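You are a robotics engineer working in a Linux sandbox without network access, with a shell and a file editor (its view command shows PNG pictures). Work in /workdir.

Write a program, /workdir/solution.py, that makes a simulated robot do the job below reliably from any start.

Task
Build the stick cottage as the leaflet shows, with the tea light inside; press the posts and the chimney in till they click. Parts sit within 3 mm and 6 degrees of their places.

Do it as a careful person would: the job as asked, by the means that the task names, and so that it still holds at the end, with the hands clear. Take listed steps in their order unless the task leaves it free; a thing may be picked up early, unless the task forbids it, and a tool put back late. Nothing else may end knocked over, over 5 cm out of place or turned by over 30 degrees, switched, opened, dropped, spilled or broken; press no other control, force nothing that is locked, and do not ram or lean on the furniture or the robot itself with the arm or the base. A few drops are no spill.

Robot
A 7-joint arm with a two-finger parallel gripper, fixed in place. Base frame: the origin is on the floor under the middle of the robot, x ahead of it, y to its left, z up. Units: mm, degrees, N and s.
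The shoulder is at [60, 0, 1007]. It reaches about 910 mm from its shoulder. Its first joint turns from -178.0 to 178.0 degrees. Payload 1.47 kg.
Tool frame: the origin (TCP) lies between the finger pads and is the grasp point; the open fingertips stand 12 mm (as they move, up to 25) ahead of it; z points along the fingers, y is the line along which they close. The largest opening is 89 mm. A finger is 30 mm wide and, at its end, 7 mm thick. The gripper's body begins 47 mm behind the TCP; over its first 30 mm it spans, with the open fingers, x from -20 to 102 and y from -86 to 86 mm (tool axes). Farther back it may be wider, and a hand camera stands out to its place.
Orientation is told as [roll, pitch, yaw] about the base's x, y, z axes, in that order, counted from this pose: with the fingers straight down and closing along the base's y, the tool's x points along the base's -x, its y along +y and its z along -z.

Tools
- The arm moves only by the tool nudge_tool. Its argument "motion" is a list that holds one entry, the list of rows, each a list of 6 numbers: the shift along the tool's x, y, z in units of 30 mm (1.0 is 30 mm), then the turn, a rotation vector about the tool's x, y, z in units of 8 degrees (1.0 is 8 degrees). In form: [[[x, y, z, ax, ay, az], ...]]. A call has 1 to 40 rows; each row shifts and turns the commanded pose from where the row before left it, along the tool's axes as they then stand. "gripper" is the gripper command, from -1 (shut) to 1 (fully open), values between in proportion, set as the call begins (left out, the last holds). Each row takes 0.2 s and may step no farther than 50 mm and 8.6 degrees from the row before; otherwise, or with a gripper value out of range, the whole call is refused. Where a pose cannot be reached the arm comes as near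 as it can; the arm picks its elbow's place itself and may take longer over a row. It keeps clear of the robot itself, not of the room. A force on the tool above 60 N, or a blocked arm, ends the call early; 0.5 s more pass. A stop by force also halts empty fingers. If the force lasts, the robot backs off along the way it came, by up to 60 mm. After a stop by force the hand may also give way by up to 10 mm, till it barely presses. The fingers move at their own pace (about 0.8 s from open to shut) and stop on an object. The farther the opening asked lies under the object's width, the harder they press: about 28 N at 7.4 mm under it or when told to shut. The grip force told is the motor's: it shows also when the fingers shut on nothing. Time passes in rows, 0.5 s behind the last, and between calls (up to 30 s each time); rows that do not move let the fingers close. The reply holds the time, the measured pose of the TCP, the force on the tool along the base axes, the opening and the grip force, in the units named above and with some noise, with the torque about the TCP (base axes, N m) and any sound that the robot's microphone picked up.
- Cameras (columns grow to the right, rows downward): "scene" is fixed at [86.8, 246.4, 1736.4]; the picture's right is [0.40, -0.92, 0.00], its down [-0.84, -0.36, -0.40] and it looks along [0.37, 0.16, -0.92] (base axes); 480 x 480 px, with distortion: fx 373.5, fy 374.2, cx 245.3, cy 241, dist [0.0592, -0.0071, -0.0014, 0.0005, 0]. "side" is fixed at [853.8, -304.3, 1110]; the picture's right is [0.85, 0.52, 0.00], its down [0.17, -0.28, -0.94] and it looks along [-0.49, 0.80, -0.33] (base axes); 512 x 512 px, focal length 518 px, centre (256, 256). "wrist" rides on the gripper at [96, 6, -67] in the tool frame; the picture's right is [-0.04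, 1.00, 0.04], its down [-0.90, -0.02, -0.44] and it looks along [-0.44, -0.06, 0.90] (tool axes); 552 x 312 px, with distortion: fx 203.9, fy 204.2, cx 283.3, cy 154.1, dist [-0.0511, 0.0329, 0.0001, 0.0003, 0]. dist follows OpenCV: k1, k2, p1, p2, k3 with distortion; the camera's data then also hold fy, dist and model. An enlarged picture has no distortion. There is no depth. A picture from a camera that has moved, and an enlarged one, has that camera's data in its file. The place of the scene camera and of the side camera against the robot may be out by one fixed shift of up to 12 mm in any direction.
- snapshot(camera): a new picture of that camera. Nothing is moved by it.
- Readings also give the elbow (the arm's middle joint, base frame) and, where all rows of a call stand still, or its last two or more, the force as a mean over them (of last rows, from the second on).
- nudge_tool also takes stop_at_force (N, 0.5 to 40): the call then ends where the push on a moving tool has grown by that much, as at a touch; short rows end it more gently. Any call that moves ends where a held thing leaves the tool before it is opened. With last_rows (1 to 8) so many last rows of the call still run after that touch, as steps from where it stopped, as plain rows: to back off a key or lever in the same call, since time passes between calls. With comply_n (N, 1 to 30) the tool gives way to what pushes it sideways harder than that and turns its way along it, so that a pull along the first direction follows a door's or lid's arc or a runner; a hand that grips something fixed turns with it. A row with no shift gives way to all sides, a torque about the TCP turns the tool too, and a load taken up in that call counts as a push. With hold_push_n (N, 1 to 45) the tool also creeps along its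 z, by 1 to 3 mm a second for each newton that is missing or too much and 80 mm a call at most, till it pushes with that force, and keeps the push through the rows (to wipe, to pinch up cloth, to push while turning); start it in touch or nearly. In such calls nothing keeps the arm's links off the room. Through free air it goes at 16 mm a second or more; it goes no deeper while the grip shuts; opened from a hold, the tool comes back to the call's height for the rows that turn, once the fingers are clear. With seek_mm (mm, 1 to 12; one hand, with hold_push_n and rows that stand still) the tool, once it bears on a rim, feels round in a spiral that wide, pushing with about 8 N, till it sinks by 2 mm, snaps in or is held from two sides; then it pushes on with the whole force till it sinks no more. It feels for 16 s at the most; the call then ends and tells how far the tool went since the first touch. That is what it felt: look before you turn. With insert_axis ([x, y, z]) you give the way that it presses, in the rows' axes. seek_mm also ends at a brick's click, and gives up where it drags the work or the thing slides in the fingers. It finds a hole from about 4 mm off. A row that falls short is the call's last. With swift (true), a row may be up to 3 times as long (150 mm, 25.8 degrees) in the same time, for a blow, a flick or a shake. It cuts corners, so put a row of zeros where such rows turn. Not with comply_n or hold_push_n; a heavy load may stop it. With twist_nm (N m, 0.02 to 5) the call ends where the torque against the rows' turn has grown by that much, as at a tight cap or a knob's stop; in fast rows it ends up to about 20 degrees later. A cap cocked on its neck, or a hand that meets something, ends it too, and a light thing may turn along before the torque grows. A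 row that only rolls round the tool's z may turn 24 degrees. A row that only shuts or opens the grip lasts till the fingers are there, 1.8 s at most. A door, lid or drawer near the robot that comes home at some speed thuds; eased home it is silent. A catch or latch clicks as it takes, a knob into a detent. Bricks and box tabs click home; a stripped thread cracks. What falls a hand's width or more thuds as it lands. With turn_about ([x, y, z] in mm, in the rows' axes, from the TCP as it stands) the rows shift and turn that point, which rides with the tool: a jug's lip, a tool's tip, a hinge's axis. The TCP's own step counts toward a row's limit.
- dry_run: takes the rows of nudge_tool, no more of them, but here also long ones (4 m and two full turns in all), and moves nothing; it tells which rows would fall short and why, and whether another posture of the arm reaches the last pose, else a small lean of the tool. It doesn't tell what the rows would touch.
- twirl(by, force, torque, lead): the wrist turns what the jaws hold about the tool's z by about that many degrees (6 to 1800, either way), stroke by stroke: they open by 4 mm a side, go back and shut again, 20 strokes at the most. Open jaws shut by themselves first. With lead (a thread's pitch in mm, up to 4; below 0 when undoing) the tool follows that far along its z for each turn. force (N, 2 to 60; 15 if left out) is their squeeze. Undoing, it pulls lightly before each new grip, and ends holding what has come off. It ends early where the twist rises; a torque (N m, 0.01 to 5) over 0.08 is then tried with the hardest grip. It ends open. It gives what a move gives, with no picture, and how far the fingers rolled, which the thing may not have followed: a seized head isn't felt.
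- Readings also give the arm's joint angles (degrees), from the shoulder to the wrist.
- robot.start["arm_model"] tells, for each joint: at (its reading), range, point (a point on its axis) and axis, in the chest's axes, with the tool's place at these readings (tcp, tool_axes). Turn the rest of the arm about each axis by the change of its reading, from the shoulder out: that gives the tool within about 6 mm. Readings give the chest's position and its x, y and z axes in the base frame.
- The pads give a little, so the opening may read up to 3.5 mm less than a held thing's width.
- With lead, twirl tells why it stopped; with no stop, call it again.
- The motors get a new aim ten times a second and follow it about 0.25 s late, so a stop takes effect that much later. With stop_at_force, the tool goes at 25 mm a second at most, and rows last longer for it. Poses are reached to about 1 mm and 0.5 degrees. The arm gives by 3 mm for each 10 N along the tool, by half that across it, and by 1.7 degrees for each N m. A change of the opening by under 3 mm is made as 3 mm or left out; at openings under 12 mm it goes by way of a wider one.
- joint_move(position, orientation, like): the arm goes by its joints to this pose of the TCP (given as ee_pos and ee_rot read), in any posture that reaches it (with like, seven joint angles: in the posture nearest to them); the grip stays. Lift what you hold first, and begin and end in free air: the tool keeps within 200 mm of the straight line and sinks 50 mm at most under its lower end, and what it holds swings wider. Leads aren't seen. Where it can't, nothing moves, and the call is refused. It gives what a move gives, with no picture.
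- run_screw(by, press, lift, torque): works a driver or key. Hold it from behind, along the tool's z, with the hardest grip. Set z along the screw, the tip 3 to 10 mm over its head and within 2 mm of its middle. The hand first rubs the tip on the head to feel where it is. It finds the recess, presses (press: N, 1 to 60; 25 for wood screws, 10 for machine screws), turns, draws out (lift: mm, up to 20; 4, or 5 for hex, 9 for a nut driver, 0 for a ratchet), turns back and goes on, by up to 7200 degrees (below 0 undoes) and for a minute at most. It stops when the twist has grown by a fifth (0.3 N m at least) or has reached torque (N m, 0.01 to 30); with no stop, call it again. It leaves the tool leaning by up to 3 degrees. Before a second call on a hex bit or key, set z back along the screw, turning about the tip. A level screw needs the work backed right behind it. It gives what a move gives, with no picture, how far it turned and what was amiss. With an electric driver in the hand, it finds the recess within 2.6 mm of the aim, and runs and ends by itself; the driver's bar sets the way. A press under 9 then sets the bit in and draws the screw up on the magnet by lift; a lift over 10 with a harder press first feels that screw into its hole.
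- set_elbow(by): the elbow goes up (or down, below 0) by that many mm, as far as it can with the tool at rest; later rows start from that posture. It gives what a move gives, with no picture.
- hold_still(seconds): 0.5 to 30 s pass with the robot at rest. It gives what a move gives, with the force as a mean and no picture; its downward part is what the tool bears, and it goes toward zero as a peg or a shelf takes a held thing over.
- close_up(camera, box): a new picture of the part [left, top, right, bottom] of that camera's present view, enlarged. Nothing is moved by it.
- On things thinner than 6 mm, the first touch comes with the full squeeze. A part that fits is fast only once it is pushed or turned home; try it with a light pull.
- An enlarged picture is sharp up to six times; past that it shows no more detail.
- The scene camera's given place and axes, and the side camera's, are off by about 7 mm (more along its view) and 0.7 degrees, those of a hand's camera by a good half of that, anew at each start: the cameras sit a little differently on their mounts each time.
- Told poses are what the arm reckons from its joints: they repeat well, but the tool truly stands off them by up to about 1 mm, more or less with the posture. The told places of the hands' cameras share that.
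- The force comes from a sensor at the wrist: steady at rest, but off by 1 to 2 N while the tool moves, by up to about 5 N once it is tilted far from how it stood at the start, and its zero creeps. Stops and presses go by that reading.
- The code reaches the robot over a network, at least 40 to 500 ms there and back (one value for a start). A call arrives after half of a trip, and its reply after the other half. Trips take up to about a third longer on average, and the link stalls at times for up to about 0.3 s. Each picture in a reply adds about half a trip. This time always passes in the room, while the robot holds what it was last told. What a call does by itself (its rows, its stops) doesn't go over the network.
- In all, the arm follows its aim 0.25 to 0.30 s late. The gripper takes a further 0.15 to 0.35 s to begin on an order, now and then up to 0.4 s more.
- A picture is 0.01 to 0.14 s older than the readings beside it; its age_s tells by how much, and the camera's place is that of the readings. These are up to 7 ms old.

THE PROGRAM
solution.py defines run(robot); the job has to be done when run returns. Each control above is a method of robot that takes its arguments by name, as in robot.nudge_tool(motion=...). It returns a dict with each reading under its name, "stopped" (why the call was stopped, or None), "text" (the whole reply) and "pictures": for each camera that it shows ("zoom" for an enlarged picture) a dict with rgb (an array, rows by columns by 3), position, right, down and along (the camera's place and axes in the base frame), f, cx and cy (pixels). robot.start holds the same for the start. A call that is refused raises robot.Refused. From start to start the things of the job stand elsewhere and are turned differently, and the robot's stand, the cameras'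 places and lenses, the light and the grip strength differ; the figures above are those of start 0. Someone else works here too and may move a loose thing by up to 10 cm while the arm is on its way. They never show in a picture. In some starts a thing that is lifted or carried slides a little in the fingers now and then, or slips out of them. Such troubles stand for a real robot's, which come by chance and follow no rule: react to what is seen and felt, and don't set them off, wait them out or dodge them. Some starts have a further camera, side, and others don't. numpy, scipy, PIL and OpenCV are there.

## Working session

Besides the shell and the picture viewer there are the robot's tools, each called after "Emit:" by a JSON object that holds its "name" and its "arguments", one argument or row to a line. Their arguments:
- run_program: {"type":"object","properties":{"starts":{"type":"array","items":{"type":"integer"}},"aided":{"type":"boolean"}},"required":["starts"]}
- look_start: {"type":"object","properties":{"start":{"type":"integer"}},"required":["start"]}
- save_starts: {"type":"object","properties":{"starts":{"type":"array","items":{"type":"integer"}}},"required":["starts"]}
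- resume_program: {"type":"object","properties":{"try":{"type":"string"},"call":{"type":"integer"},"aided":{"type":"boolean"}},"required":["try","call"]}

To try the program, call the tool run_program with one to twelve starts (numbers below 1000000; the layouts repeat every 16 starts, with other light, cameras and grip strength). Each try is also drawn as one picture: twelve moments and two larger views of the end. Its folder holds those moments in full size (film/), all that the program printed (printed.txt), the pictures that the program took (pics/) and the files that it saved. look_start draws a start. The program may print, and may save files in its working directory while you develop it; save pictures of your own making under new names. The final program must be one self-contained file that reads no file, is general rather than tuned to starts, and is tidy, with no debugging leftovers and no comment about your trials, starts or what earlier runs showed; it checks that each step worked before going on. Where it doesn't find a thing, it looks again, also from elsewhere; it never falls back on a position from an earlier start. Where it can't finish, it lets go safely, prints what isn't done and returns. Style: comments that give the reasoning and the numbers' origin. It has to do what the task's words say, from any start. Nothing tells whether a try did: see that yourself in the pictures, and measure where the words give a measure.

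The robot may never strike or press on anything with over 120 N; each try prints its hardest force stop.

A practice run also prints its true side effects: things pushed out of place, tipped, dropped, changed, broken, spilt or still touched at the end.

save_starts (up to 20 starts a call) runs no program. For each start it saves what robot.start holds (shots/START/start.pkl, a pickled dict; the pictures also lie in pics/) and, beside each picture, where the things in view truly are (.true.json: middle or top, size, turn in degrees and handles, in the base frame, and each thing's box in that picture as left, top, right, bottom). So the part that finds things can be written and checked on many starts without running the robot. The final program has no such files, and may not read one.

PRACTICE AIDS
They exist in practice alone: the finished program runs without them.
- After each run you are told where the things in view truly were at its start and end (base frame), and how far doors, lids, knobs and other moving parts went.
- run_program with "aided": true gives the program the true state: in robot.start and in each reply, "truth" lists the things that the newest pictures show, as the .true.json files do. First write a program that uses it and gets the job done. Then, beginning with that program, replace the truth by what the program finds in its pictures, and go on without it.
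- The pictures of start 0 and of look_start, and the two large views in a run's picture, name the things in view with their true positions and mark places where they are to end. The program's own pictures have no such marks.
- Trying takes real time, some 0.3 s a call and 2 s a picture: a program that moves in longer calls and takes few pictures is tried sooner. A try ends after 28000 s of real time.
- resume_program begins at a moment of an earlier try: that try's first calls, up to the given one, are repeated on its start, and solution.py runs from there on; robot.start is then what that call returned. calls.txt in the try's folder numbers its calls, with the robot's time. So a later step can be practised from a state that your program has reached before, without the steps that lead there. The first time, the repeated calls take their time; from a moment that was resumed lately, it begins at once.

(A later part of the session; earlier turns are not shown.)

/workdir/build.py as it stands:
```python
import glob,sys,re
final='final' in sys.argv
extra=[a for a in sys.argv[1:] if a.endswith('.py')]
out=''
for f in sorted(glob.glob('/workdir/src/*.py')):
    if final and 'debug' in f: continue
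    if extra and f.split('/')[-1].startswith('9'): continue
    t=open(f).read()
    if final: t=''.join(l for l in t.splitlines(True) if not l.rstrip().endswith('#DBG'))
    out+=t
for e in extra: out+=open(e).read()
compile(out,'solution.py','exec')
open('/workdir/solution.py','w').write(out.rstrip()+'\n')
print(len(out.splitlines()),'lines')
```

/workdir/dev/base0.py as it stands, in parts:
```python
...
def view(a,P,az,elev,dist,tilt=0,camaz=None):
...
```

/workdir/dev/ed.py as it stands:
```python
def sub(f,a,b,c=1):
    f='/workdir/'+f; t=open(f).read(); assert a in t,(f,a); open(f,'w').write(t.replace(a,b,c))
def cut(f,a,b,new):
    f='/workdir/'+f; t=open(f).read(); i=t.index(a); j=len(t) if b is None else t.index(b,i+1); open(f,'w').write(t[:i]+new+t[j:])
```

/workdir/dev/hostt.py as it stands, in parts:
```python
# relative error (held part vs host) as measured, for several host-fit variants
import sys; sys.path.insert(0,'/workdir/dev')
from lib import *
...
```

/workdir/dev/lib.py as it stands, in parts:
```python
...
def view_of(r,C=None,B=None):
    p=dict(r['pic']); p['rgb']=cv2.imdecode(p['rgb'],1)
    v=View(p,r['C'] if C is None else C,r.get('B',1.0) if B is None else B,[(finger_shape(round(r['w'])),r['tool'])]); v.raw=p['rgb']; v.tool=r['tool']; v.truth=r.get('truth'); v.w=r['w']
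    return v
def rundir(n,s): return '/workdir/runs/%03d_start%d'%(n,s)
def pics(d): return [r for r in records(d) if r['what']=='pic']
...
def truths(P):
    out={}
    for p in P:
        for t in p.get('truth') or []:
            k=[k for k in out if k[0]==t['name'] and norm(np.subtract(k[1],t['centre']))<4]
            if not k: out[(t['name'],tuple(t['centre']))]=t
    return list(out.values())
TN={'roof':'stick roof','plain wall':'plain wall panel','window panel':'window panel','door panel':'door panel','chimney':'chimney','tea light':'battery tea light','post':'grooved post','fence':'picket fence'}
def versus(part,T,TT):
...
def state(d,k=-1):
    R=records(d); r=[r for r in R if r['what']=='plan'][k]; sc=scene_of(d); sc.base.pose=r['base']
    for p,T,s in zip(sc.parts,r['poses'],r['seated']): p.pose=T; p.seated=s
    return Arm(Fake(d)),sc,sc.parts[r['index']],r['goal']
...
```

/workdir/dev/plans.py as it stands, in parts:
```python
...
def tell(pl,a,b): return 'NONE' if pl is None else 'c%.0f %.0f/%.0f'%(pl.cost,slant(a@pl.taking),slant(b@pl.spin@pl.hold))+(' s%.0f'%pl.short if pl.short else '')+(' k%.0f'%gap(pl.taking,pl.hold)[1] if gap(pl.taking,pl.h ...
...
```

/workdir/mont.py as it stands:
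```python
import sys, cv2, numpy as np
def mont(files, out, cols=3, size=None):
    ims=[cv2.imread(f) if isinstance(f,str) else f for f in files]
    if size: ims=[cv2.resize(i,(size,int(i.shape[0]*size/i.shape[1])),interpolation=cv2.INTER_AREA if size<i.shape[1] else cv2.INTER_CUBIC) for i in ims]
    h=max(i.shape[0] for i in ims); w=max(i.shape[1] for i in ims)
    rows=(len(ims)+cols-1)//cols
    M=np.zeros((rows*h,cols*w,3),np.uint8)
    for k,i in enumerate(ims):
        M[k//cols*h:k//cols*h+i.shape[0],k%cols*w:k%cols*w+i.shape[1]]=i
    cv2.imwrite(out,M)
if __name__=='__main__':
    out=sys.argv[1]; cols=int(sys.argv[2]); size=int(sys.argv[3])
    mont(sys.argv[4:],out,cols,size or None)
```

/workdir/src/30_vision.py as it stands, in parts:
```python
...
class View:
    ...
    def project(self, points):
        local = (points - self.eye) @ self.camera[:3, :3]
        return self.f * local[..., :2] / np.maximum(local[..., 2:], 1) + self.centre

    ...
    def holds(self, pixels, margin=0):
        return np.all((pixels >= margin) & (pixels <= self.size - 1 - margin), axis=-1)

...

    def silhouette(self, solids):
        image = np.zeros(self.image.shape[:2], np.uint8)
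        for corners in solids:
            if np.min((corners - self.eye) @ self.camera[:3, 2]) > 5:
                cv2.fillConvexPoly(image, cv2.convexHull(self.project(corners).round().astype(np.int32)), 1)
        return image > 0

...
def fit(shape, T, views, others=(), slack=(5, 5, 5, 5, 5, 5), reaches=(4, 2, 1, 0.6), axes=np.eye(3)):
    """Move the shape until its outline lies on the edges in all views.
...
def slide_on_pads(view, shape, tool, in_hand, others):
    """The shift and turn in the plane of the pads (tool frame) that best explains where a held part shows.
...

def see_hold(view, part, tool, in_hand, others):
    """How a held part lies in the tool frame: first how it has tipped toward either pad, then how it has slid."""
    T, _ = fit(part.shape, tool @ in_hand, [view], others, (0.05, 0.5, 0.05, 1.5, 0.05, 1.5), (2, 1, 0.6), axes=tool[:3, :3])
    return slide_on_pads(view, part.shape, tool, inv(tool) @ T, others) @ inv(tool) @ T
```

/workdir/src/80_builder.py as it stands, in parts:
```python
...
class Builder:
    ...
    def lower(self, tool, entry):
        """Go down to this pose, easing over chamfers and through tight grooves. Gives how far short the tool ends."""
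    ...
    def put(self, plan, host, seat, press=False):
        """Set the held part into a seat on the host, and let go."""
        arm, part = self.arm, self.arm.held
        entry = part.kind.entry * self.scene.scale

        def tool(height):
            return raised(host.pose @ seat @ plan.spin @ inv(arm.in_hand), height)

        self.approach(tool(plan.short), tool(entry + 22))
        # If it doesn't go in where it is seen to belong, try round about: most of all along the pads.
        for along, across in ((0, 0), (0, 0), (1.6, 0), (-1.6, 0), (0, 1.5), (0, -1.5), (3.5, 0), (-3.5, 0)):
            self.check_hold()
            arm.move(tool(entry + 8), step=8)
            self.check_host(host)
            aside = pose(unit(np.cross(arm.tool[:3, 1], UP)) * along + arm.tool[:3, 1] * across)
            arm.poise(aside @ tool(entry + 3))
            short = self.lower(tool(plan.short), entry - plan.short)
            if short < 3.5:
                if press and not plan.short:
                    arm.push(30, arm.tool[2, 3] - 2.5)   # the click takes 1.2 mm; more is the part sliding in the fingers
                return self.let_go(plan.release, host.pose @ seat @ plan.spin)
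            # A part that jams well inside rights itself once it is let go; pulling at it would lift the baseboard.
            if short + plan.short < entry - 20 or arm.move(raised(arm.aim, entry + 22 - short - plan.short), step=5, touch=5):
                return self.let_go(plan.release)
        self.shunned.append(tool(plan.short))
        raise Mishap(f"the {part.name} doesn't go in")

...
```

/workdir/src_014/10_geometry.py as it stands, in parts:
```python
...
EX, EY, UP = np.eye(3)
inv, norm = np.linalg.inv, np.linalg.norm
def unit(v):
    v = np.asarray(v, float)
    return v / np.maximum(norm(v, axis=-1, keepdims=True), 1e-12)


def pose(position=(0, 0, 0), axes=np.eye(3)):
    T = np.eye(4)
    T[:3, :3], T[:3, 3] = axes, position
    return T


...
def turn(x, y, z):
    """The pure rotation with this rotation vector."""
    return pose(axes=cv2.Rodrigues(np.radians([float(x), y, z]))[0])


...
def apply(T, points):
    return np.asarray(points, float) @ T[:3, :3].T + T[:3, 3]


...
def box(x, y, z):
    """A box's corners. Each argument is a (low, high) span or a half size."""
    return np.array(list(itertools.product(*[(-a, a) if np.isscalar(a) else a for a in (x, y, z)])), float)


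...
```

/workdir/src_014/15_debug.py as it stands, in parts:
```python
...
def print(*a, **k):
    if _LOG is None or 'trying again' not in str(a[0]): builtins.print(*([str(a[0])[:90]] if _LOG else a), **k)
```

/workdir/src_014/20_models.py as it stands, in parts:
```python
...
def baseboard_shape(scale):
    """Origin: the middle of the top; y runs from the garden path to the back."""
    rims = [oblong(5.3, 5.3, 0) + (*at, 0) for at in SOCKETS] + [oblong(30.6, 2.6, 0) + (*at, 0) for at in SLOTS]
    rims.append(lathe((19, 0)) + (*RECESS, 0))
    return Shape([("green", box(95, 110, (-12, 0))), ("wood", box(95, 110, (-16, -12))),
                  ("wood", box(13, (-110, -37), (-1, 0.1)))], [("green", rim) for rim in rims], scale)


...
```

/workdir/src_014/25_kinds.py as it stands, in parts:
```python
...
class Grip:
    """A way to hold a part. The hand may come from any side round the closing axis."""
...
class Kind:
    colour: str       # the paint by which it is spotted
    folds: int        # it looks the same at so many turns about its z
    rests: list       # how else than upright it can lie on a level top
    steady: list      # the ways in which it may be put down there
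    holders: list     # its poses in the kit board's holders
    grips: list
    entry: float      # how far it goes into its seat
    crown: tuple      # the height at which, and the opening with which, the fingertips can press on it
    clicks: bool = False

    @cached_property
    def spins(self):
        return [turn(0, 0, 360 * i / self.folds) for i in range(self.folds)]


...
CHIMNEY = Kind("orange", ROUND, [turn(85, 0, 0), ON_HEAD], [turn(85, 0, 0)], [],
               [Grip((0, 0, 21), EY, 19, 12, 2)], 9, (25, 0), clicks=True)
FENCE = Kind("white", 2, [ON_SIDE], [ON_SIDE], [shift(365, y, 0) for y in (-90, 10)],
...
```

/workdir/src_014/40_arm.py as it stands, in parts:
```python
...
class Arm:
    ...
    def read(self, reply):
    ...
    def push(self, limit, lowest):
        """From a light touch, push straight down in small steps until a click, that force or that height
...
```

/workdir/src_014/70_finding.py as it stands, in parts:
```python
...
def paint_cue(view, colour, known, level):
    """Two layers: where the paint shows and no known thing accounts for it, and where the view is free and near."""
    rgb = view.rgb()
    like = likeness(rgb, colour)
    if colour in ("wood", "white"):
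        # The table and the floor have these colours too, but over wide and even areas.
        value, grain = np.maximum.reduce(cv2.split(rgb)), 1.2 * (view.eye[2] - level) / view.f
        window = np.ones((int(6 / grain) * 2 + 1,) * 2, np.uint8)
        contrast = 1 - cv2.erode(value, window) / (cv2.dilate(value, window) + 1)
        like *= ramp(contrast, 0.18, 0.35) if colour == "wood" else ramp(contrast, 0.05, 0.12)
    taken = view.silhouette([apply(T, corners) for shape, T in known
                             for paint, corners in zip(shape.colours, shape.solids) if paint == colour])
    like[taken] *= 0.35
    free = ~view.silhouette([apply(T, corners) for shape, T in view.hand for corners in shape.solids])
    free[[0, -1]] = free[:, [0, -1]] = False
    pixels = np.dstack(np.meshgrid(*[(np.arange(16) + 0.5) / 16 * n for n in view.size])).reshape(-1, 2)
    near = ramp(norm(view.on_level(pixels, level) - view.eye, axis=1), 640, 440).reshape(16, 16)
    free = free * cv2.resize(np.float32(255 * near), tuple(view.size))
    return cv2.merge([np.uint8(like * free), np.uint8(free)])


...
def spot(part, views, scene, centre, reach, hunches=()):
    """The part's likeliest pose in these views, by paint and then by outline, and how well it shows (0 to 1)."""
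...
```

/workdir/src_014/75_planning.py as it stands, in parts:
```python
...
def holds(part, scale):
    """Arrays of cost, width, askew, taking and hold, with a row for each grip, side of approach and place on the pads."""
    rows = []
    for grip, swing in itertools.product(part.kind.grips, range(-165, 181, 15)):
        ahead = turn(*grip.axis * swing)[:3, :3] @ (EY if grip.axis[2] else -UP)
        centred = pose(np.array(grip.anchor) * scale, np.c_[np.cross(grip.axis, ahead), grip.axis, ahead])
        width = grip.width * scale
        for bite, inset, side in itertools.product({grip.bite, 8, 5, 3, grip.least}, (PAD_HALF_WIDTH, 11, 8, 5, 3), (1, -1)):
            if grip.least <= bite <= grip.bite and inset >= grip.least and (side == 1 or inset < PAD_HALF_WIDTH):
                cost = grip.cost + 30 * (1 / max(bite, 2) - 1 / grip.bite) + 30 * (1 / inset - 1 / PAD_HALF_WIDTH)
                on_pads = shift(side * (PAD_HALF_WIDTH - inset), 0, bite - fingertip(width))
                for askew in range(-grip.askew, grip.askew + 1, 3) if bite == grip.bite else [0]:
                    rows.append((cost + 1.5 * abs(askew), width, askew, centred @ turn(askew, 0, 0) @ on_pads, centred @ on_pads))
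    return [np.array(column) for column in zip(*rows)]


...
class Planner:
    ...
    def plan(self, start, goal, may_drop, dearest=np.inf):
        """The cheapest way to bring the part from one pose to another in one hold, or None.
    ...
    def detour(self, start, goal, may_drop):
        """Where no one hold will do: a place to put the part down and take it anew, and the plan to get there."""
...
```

View /workdir/v/show.png

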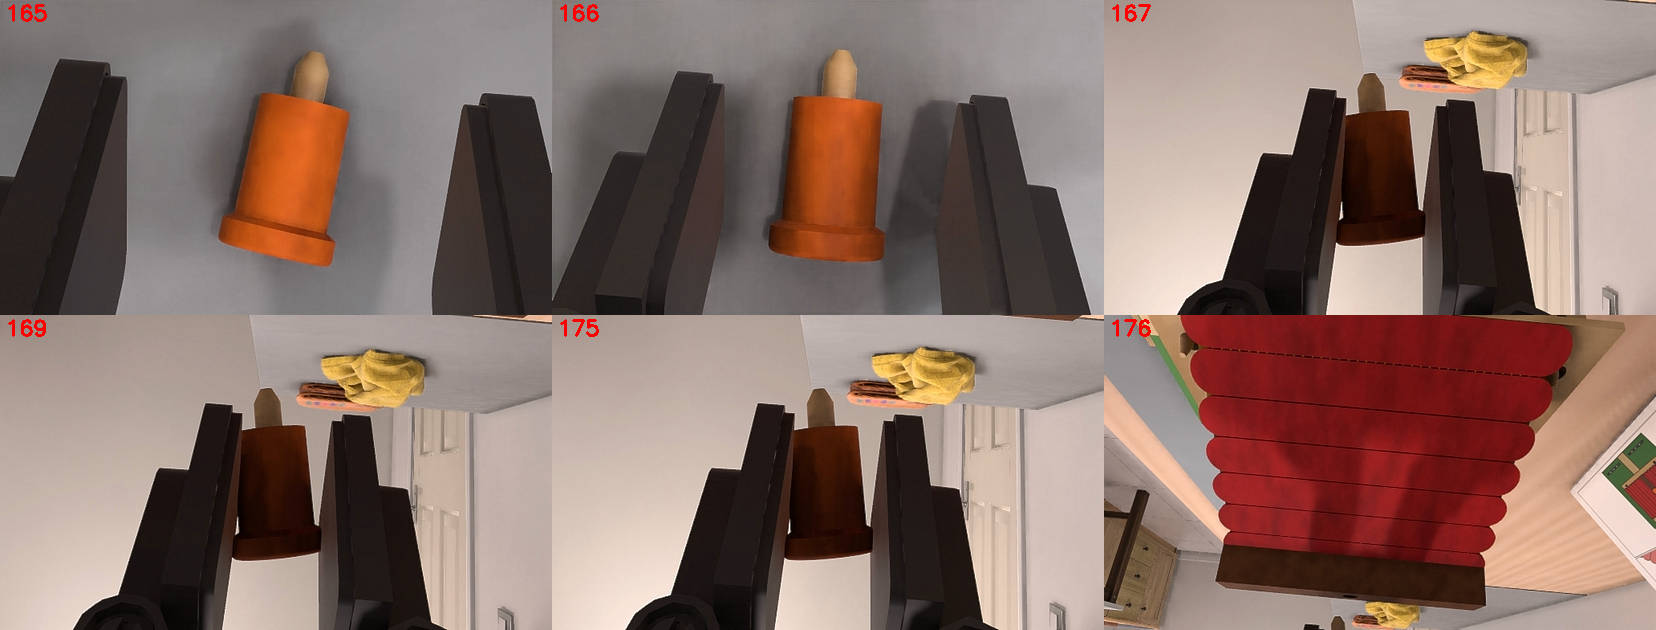

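```bash
cd /workdir && export OMP_NUM_THREADS=1 OPENBLAS_NUM_THREADS=1 && python3 - <<'E'
import sys; sys.path.insert(0,'/workdir/dev')
from ed import *
cut('src/30_vision.py','def see_hold',None,'''def see_hold(view, part, tool, in_hand, others):
    """How a held part lies in the tool frame: first how it has tipped toward either pad, then how it has slid."""
    hinge, top = unit(np.cross(EY, in_hand[:3, 2])), pose(apply(in_hand, part.shape.high * UP))
    tipped = [top @ turn(*hinge * by) @ inv(top) @ in_hand for by in range(-part.kind.wobble, part.kind.wobble + 1, 3)]
    T, _ = max((fit(part.shape, tool @ guess, [view], others, (0.05, 0.5, 0.05, 1.5, 0.05, 1.5), (2, 1, 0.6), tool[:3, :3])
                for guess in tipped), key=lambda found: found[1])
    return slide_on_pads(view, part.shape, tool, inv(tool) @ T, others) @ inv(tool) @ T


''')
sub('src/25_kinds.py','''    clicks: bool = False
''','''    clicks: bool = False
    wobble: int = 0   # by how many degrees it can tip between the shut pads
''')
sub('src/25_kinds.py','9, (25, 0), clicks=True)','9, (25, 0), clicks=True, wobble=12)')
E
python3 dev/hostt.py chimney 14; python3 dev/hostt.py fence 14;  for s in 0 1 3 4 6 7 9 13 14 15; do echo -n "$s: "; grep -A900 'STEP fence' runs/014_start$s/log.txt | grep -E 'lowered' | head -8 | cut -c8-50 | tr -d '\n'; echo; done
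```

```text
s/014_start0 el   4 tilt  0.2/ 0 [ 0.7 -0.8 -0.5] [-1.3  0.4] [-1.5  0.4] [-1.7  0.5]
s/014_start1 el  -8 tilt  3.7/ 2 [3.7 0.7 0.9] [-1.7  1.2] [-2.1  0.8] [-3.5  0.1]
/014_start13 el  86 tilt  5.8/11 [-1.7 -4.4  0.6] [0.2 4.4] [0.2 4.3] [0.6 3.5]
/014_start13 el   6 tilt  2.3/ 2 [ 1.1 -0.   0.8] [ 1.4 -0.3] [0.9 0.2] [1.1 0.2]
/014_start14 el  85 tilt  5.9/ 0 [-0.4  1.   1.9] [ 0.5 -1.2] [ 0.6 -1.2] [ 0.8 -0.9]
/014_start15 el  18 tilt  0.3/ 0 [ 1.5 -0.  -0.8] [-1.3  0. ] [-1.5  0.1] [-1.3 -0.1]
s/014_start3 el  47 tilt 85.0/86 [ 0.6 -0.5 -0.2] [-0.3  0.7] [-0.3  0.7] [-0.3  0.7]
s/014_start3 el  88 tilt  9.3/11 [ 0.6  0.6 -0.1] [-1.  -0.4] [-1.  -0.4] [-0.6 -0.2]
s/014_start3 el   4 tilt 13.3/11 [ 0.2 -0.6 -0.3] [0.4 0.3] [0.3 0.3] [0.2 0.7]
s/014_start4 el  42 tilt 85.2/84 [ 0.1 -0.4 -0.7] [-0.5  0.8] [-0.5  0.8] [-0.5  0.8]
s/014_start4 el  86 tilt  9.3/ 1 [-0.5  2.4 -0.3] [ 0.2 -3.1] [ 0.2 -3.1] [ 0.4 -3. ]
s/014_start6 el  46 tilt 85.2/85 [-0.5  0.   0.4] [ 0.4 -0. ] [ 0.4 -0. ] [ 0.4 -0. ]
s/014_start6 el  -7 tilt  0.1/ 0 [1.3 0.2 0.6] [-0.1 -0.6] [-0.5 -0.3] [-1.2 -0.1]
s/014_start7 el   6 tilt  1.2/ 1 [-0.2 -0.3 -0.6] [ 0.2 -0.3] [-0.  -0.3] [-0.1 -0.1]
s/014_start9 el  86 tilt  3.3/ 1 [-0.8 -1.   2.4] [0.4 1.1] [0.5 1.1] [0.9 1.3]
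s/014_start0 el  79 tilt  0.3/ 0 [ 0.4  0.7 -0.1] [ 0.2 -0.5] [ 0.2 -0.5] [0.4 0.4]
s/014_start0 el  24 tilt  0.5/ 1 [1.3 0.6 0.9] [-0.8 -0.7] [-0.9 -0.7] [-1.4 -1. ]
s/014_start1 el  25 tilt  0.0/ 1 [-0.1  0.9  1. ] [-0.6 -0.3] [-0.9 -0.2] [-0.6 -0.2]
s/014_start1 el  26 tilt  0.2/ 1 [-1.3 -0.3  0.9] [ 1.7 -0.8] [ 2.3 -0.6] [ 1.8 -0.3]
/014_start13 el  14 tilt  0.0/ 1 [-0.2 -0.9  0. ] [-0.4  0.3] [-0.1  0.3] [-1.1  0. ]
/014_start13 el  15 tilt  0.1/ 2 [ 0.1 -0.5 -0.8] [1.7 0.9] [1.2 0.8] [0.5 1.1]
/014_start14 el  14 tilt  0.3/ 0 [ 0.6  0.3 -0.5] [-0.8  0.4] [-0.6  0.4] [-0.9 -0.4]
/014_start14 el  14 tilt  0.2/ 0 [ 0.  -0.6  0.6] [0.2 0.5] [0.5 0.5] [ 0.2 -0.2]
/014_start15 el  25 tilt  0.3/ 1 [ 2.2  0.2 -0.2] [-2.2  0.1] [-1.8 -0. ] [-2.3 -0.9]
/014_start15 el  23 tilt  0.1/ 1 [ 0.1  0.1 -0.4] [0.1 0.3] [0.  0.3] [ 0.2 -0.3]
s/014_start3 el  25 tilt  0.4/ 0 [-0.1  0.2 -0. ] [ 0.2 -0.5] [ 0.5 -0.5] [ 0.1 -0.6]
s/014_start3 el  25 tilt  0.2/ 0 [ 0.1 -0.5  0.3] [-0.3  0.3] [0.1 0.4] [-0.2  0.7]
s/014_start4 el  81 tilt  0.4/ 1 [0.1 0.3 0.4] [-0.4 -0.4] [-0.4 -0.4] [-0.  -0.4]
s/014_start4 el  24 tilt  0.4/ 0 [ 0.3  0.1 -0.4] [ 0.2 -0.1] [ 0.1 -0.1] [-0.5 -0.4]
s/014_start6 el  81 tilt  0.3/ 0 [ 0.4 -1.1 -0.1] [0.4 0.1] [0.3 0.1] [0.4 0.6]
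s/014_start6 el  15 tilt  0.2/ 1 [ 0.2 -0.7  1.1] [ 0.9 -0.6] [ 0.6 -0.6] [ 0.6 -0.3]
s/014_start7 el  23 tilt  0.2/ 1 [ 0.   0.  -0.2] [-0.6  0.9] [-0.5  0.9] [-0.3  1. ]
s/014_start7 el  24 tilt  0.4/ 0 [-0.9 -0.2 -0.2] [ 1.3 -0.3] [ 1.2 -0.3] [ 1.5 -0.7]
s/014_start9 el  82 tilt  0.2/ 0 [-0.5 -0.3  0.3] [0.1 0.1] [0.1 0.1] [0.6 0.5]
s/014_start9 el  25 tilt  0.3/ 0 [ 0.3  0.1 -0.3] [-0.9 -0.5] [-0.5 -0.4] [-0.7 -0.3]
0:  [ 0.64  1.41 10.98] [ 0.23  0.29 10.82] [-1.39 -0.31 -0.88] [-0.21 -0.01 -0.13]
1:  [ 0.63  0.55 11.51] [0.  0.3 0.2] [ 0.64 -0.86  0.52]
3:  [ 0.31 -0.15 -0.26] [ 0.1   0.53 11.37] [ 0.24 -0.45 -0.06]
4:  [ 1.03  0.45 11.76] [0.26 1.21 0.53] [ 0.23 -0.04  0.12]
6:  [-0.07  0.43 -0.5 ] [ 0.43 -0.59  0.76]
7:  [ 0.05 -0.29  0.26] [-0.46 -0.19  0.35]
9:  [0.33 0.2  0.19] [ 0.11  0.34 -0.38]
13:  [ 0.43 -0.17  0.38] [ 0.49 -1.93 -0.12]
14:  [-0.35 -0.43 -0.09] [0.18 0.53 0.14]
15:  [-0.    0.48 10.22] [-0.15 -0.08  1.09] [0.4  0.53 0.19]
```

```bash
cd /workdir && export OMP_NUM_THREADS=1 OPENBLAS_NUM_THREADS=1 && python3 - <<'E'
import sys; sys.path.insert(0,'/workdir/dev')
from ed import *
cut('src/30_vision.py','    tipped = [top',"    return slide_on_pads",'''    fits = []
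    for by in range(-part.kind.wobble, part.kind.wobble + 1, 3):
        guess = tool @ top @ turn(*hinge * by) @ inv(top) @ in_hand
        T, share = fit(part.shape, guess, [view], others, (0.05, 0.5, 0.05, 1.5, 0.05, 1.5), (2, 1, 0.6), tool[:3, :3])
        fits.append((share - 0.012 * abs(by), inv(tool) @ T))
    in_hand = max(fits, key=lambda found: found[0])[1]
''')
sub('src/30_vision.py','return slide_on_pads(view, part.shape, tool, inv(tool) @ T, others) @ inv(tool) @ T','return slide_on_pads(view, part.shape, tool, in_hand, others) @ in_hand')
sub('src/75_planning.py','''        width = grip.width * scale
''','''        width = grip.width * scale
        # The camera looks at the pads from 49 degrees off the fingers; end on, it can't tell how a part has tipped.
        blind = 25 * (part.kind.wobble and abs((centred @ turn(0, -49, 0))[2, 2]) > 0.92)
''')
sub('src/75_planning.py','cost = grip.cost + 30','cost = grip.cost + blind + 30')
sub('src/80_builder.py','''            if short < 3.5:
                if press and not plan.short:
                    arm.push(30, arm.tool[2, 3] - 2.5)   # the click takes 1.2 mm; more is the part sliding in the fingers
''','''            if short < (entry - plan.short - 3 if press else 3.5):
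                if press and not plan.short:   # any farther, and the part is only sliding in the fingers
                    arm.push(30, arm.tool[2, 3] - max(2.5, short))
''')
E
python3 dev/hostt.py chimney 14 | cut -c1-60; python3 dev/sm.py 14 11; grep -n 'pic\|searched\|MISHAP' runs/014_start11/log.txt | grep -B1 'searched\|MISHAP' | cut -c1-100 | head -30
```

```text
s/014_start0 el   4 tilt  0.2/ 0 [ 0.7 -0.8 -0.5] [-1.3  0.4
s/014_start1 el  -8 tilt  0.7/ 2 [2.4 0.9 0.5] [-0.3  1. ] [
/014_start13 el  86 tilt  3.5/11 [-1.7 -1.9  0.5] [0.2 1.9] 
/014_start13 el   6 tilt  0.1/ 2 [ 1.1 -0.   0.8] [ 1.4 -0.3
/014_start14 el  85 tilt  5.9/ 0 [-0.4  1.   1.9] [ 0.5 -1.2
/014_start15 el  18 tilt  0.3/ 0 [ 1.5 -0.  -0.8] [-1.3  0. 
s/014_start3 el  47 tilt 85.0/86 [ 0.6 -0.5 -0.2] [-0.3  0.7
s/014_start3 el  88 tilt  6.2/11 [ 0.6  1.4 -0.2] [-1.  -1.2
s/014_start3 el   4 tilt 10.1/11 [ 0.2 -0.4 -0.5] [0.4 0. ] 
s/014_start4 el  42 tilt 85.2/84 [ 0.1 -0.4 -0.7] [-0.5  0.8
s/014_start4 el  87 tilt  0.3/ 1 [-0.5 -0.  -0.5] [ 0.2 -0.6
s/014_start6 el  46 tilt 85.2/85 [-0.5  0.   0.4] [ 0.4 -0. 
s/014_start6 el  -7 tilt  0.1/ 0 [1.3 0.2 0.6] [-0.1 -0.6] [
s/014_start7 el   6 tilt  0.3/ 1 [-0.2 -0.3 -0.7] [ 0.2 -0.3
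s/014_start9 el  86 tilt  3.3/ 1 [-0.8 -1.   2.4] [0.4 1.1] 
11(L11) t599 snaps 3 FAIL n13 worst 317.0 fence tilt 90| post@134:'thud'}; post@134:stopped in row 8: the held thing left the tool; the commanded pose i; search 0.89; post:detour; post@193:'thud'}; post@193:stopped in row 6: the held thing left the tool; the commanded pose i; search 0.89; post@231:SLID; post@240:rim; post@333:stopped in row 11: the held thing left the tool; the commanded pose ; search 0.29; search 0.51; search 0.37; search 0.52; search 0.22; search 0.48; search 0.29; search 0.30; search 0.21; search 0.23; search 0.23
162:      pic 62
169:MISHAP stopped in row 8: the held thing left the tool; the commanded pose is now the measured on
--
190:      pic 78
197:searched post 0.89 [435.2  525.42 746.53]
--
237:      pic 86
245:MISHAP stopped in row 6: the held thing left the tool; the commanded pose is now the measured on
--
267:      pic 102
274:searched post 0.89 [537.37 277.94 746.41]
--
426:      pic 124
433:MISHAP stopped in row 11: the held thing left the tool; the commanded pose is now the measured o
--
454:      pic 140
469:searched post 0.29 [528.   530.83 798.97]
--
490:      pic 156
505:searched post 0.51 [435.55 400.56 761.38]
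--
526:      pic 172
541:searched post 0.37 [601.41 444.27 804.23]
--
562:      pic 188
576:searched post 0.52 [434.88 400.7  761.32]
--
598:      pic 204
613:searched post 0.22 [557.18 580.09 743.  ]
--
```

```bash
cd /workdir && export OMP_NUM_THREADS=1 OPENBLAS_NUM_THREADS=1 && sed -n 455,469p runs/014_start11/log.txt; sed -n 491,505p runs/014_start11/log.txt; cat > /tmp/a.py <<'E'
import sys; sys.path.insert(0,'/workdir/dev')
from lib import *
d=rundir(14,11); P=pics(d); arm,sc,part,goal=state(d)
t=[t for t in truths(P[125:141]) if t['name']=='grooved post']; print(t)
c=np.array([435,401,762.]); ims=[]
for p in P[125:157]:
    v=view_of(p); q=v.project(c)
    if v.holds(q,10): im=np.ascontiguousarray(v.raw[...,::-1]); cv2.putText(im,str(p['n']),(5,20),0,.7,(0,0,255),2); ims.append(im)
mont(ims[:6],'/workdir/v/show.png',3)
E
python3 /tmp/a.py
```

```text
   cand post [ 57. -11.  54.] 2 0.70 0.02
   cand post [ -5. -29. 132.] 1 0.70 0.06
   cand post [-50. 107.  64.] 1 0.32 0.19
   cand post [ 53. 108.  64.] 0 0.30 0.20
   cand post [ 69. 154.  41.] 1 0.29 0.03
   cand post [ 80. 183.  -1.] 90 0.33 0.04
   cand post [ 60. 177.  -1.] 87 0.33 0.05
   cand post [-63. 160.  -1.] 95 0.32 0.15
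   cand post [ 50. 127.  37.] 45 0.40 0.08
   cand post [102. 181.  14.] 67 0.40 0.08
   cand post [ 47. 121.  45.] 130 0.39 0.06
   cand post [-54. 107.  62.] 180 0.32 0.19
   cand post [-54. 107.  62.] 2 0.32 0.26
   cand post [-54. 107.  62.] 2 0.32 0.16
searched post 0.29 [528.   530.83 798.97]
   cand post [ 57. -11.  54.] 3 0.70 0.02
   cand post [ -5. -29. 132.] 2 0.70 0.06
   cand post [-52. 103.  64.] 3 0.33 0.16
   cand post [ 53. 107.  64.] 1 0.31 0.06
   cand post [-57. -12.  64.] 0 0.28 0.59
   cand post [-20. -51.  23.] 90 0.32 0.79
   cand post [ 20. 183.  -1.] 89 0.32 0.05
   cand post [-25. -51.  23.] 90 0.32 0.67
   cand post [106. 167.  17.] 121 0.39 0.08
   cand post [ 92. 167.  18.] 61 0.37 0.06
   cand post [  8. 183.  14.] 68 0.35 0.05
   cand post [-21. -51.  23.] 90 0.32 0.73
   cand post [-21. -51.  23.] 90 0.32 0.82
   cand post [-21. -51.  23.] 90 0.32 0.80
searched post 0.51 [435.55 400.56 761.38]
[{'name': 'grooved post', 'centre': [527.0, 529.0, 793.0], 'size': [15.0, 15.0, 98.0], 'yaw': 41.0, 'tilt': 0, 'foot_top_z': [744.0, 842.0]}, {'name': 'grooved post', 'centre': [602.0, 444.0, 793.0], 'size': [15.0, 15.0, 98.0], 'yaw': -49.0, 'tilt': 0, 'foot_top_z': [744.0, 842.0]}, {'name': 'grooved post', 'centre': [442.0, 454.0, 793.0], 'size': [15.0, 15.0, 98.0], 'yaw': -48.0, 'tilt': 0, 'foot_top_z': [744.0, 842.0]}, {'name': 'grooved post', 'centre': [435.0, 401.0, 762.0], 'size': [15.0, 15.0, 98.0], 'yaw': -102.0, 'tilt': 90, 'foot_top_z': [754.0, 769.0]}]
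```

View /workdir/v/show.png

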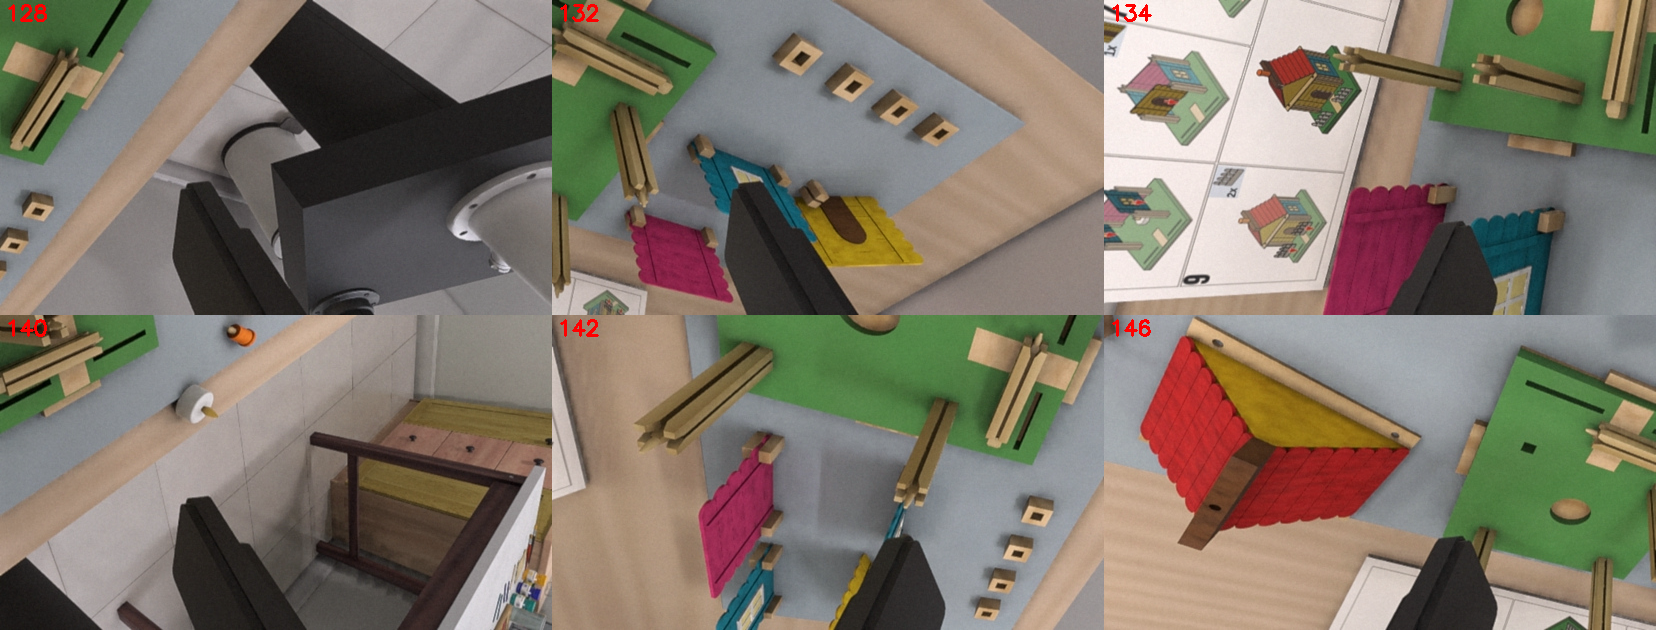

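```bash
cd /workdir && export OMP_NUM_THREADS=1 OPENBLAS_NUM_THREADS=1 && python3 - <<'E'
import sys; sys.path.insert(0,'/workdir/dev')
from ed import *
cut('src/30_vision.py','    def silhouette','    def rgb','''    def silhouette(self, things, colour=None):
        """The pixels that these (shape, pose) cover, or cover in that paint. A shape's later solids hide its earlier ones."""
        covered = np.zeros(self.image.shape[:2], np.uint8)
        for shape, T in things:
            if colour is None or colour in shape.colours:
                image = np.zeros_like(covered)
                for paint, corners in zip(shape.colours, (apply(T, solid) for solid in shape.solids)):
                    if np.min((corners - self.eye) @ self.camera[:3, 2]) > 5:
                        hull = cv2.convexHull(self.project(corners).round().astype(np.int32))
                        cv2.fillConvexPoly(image, hull, int(colour in (None, paint)))
                covered |= image
        return covered > 0

''')
cut('src/70_finding.py','    taken = view.sil','    free[[0','''    like[view.silhouette(known, colour)] *= 0.35
    free = ~view.silhouette(view.hand)
''')
sub('src/20_models.py','''("green", box(95, 110, (-12, 0))), ("wood", box(95, 110, (-16, -12))),''','''("wood", box(95, 110, (-16, -12))), ("green", box(95, 110, (-12, 0))),''')
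sub('src/25_kinds.py','[Grip((0, 0, 21), EY, 19, 12, 2)], 9,','[Grip((0, 0, 21), EY, 19, 12, 2), Grip((0, 0, 8), EY, 16, 5, 2, cost=15)], 9,')
E
cat > /tmp/a.py <<'E'
import sys; sys.path.insert(0,'/workdir/dev')
import lib
from plans import *
d=rundir(14,11); P=pics(d); arm,sc,part,goal=state(d)
V=[view_of(p) for p in P[125:141]]; part.pose=None
T,q=spot(part,V,sc,np.array([435,401,762.]),260); print(q,apply(T,part.shape.middle))
arm,sc,part,goal=state(rundir(14,2)); Pl=Planner(arm,sc,part); t0=time.time()
dt=Pl.detour(part.pose,goal,3); print(dt and (tell(dt[1],part.pose,dt[0]),dt[1].width,tell(Pl.plan(dt[0],goal,3),dt[0],goal)),time.time()-t0)
E
python3 /tmp/a.py; cat > dev/slips.py <<'E'
import glob,re,sys,collections
n=collections.Counter(); k=collections.Counter()
for d in sorted(glob.glob('/workdir/runs/0*')):
    try: L=open(d+'/log.txt').read().splitlines()
    except Exception: continue
    out=[]
    for l in L:
        if l.startswith('PLAN'): out.append(l[5:7])
        if l.startswith('MISHAP') and 'left the tool' in l: out[-1]=out[-1].upper()+'!'
    if any('!' in o for o in out):
        if '-v' in sys.argv: print(d[-12:],' '.join(out))
        for o in out: n[o[:2].lower()]+=1; k[o[:2].lower()]+='!' in o
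print({a:(k[a],n[a]) for a in n})
E
python3 dev/slips.py -v
```

```text
0.7167837987986538 [434.9  400.11 762.11]
('c67 30/65 s3', np.float64(15.105025589506585), 'c36 55/30') 6.881650686264038
/011_start14 po po PO! po
/011_start15 po po PO! po po po te
s/011_start6 po PO!
s/011_start9 po PO! po po po po te pl
/014_start11 PO! po PO! po po po PO!
/014_start13 po po po po te pl wi wi do RO! ro ch ch fe fe
/014_start15 po po po PO! po po te pl wi wi do ro ch fe FE! FE! fe
s/014_start6 po po po po te pl wi wi do ro ch ch fe FE! fe
s/014_start7 PO! po po po PO! po te pl wi wi do ro ch fe fe
s/014_start9 po po PO! po po po te pl wi wi do ro ch fe fe
{'po': (11, 51), 'te': (0, 7), 'pl': (0, 6), 'wi': (0, 10), 'do': (0, 5), 'ro': (1, 6), 'ch': (0, 7), 'fe': (3, 13)}
```

```bash
cd /workdir && python3 build.py && rm -rf runs/00[2-8]_* && df -h . | tail -1
```

```text
1885 lines
/dev/vda        252G  3.3G   78G   5% /
```

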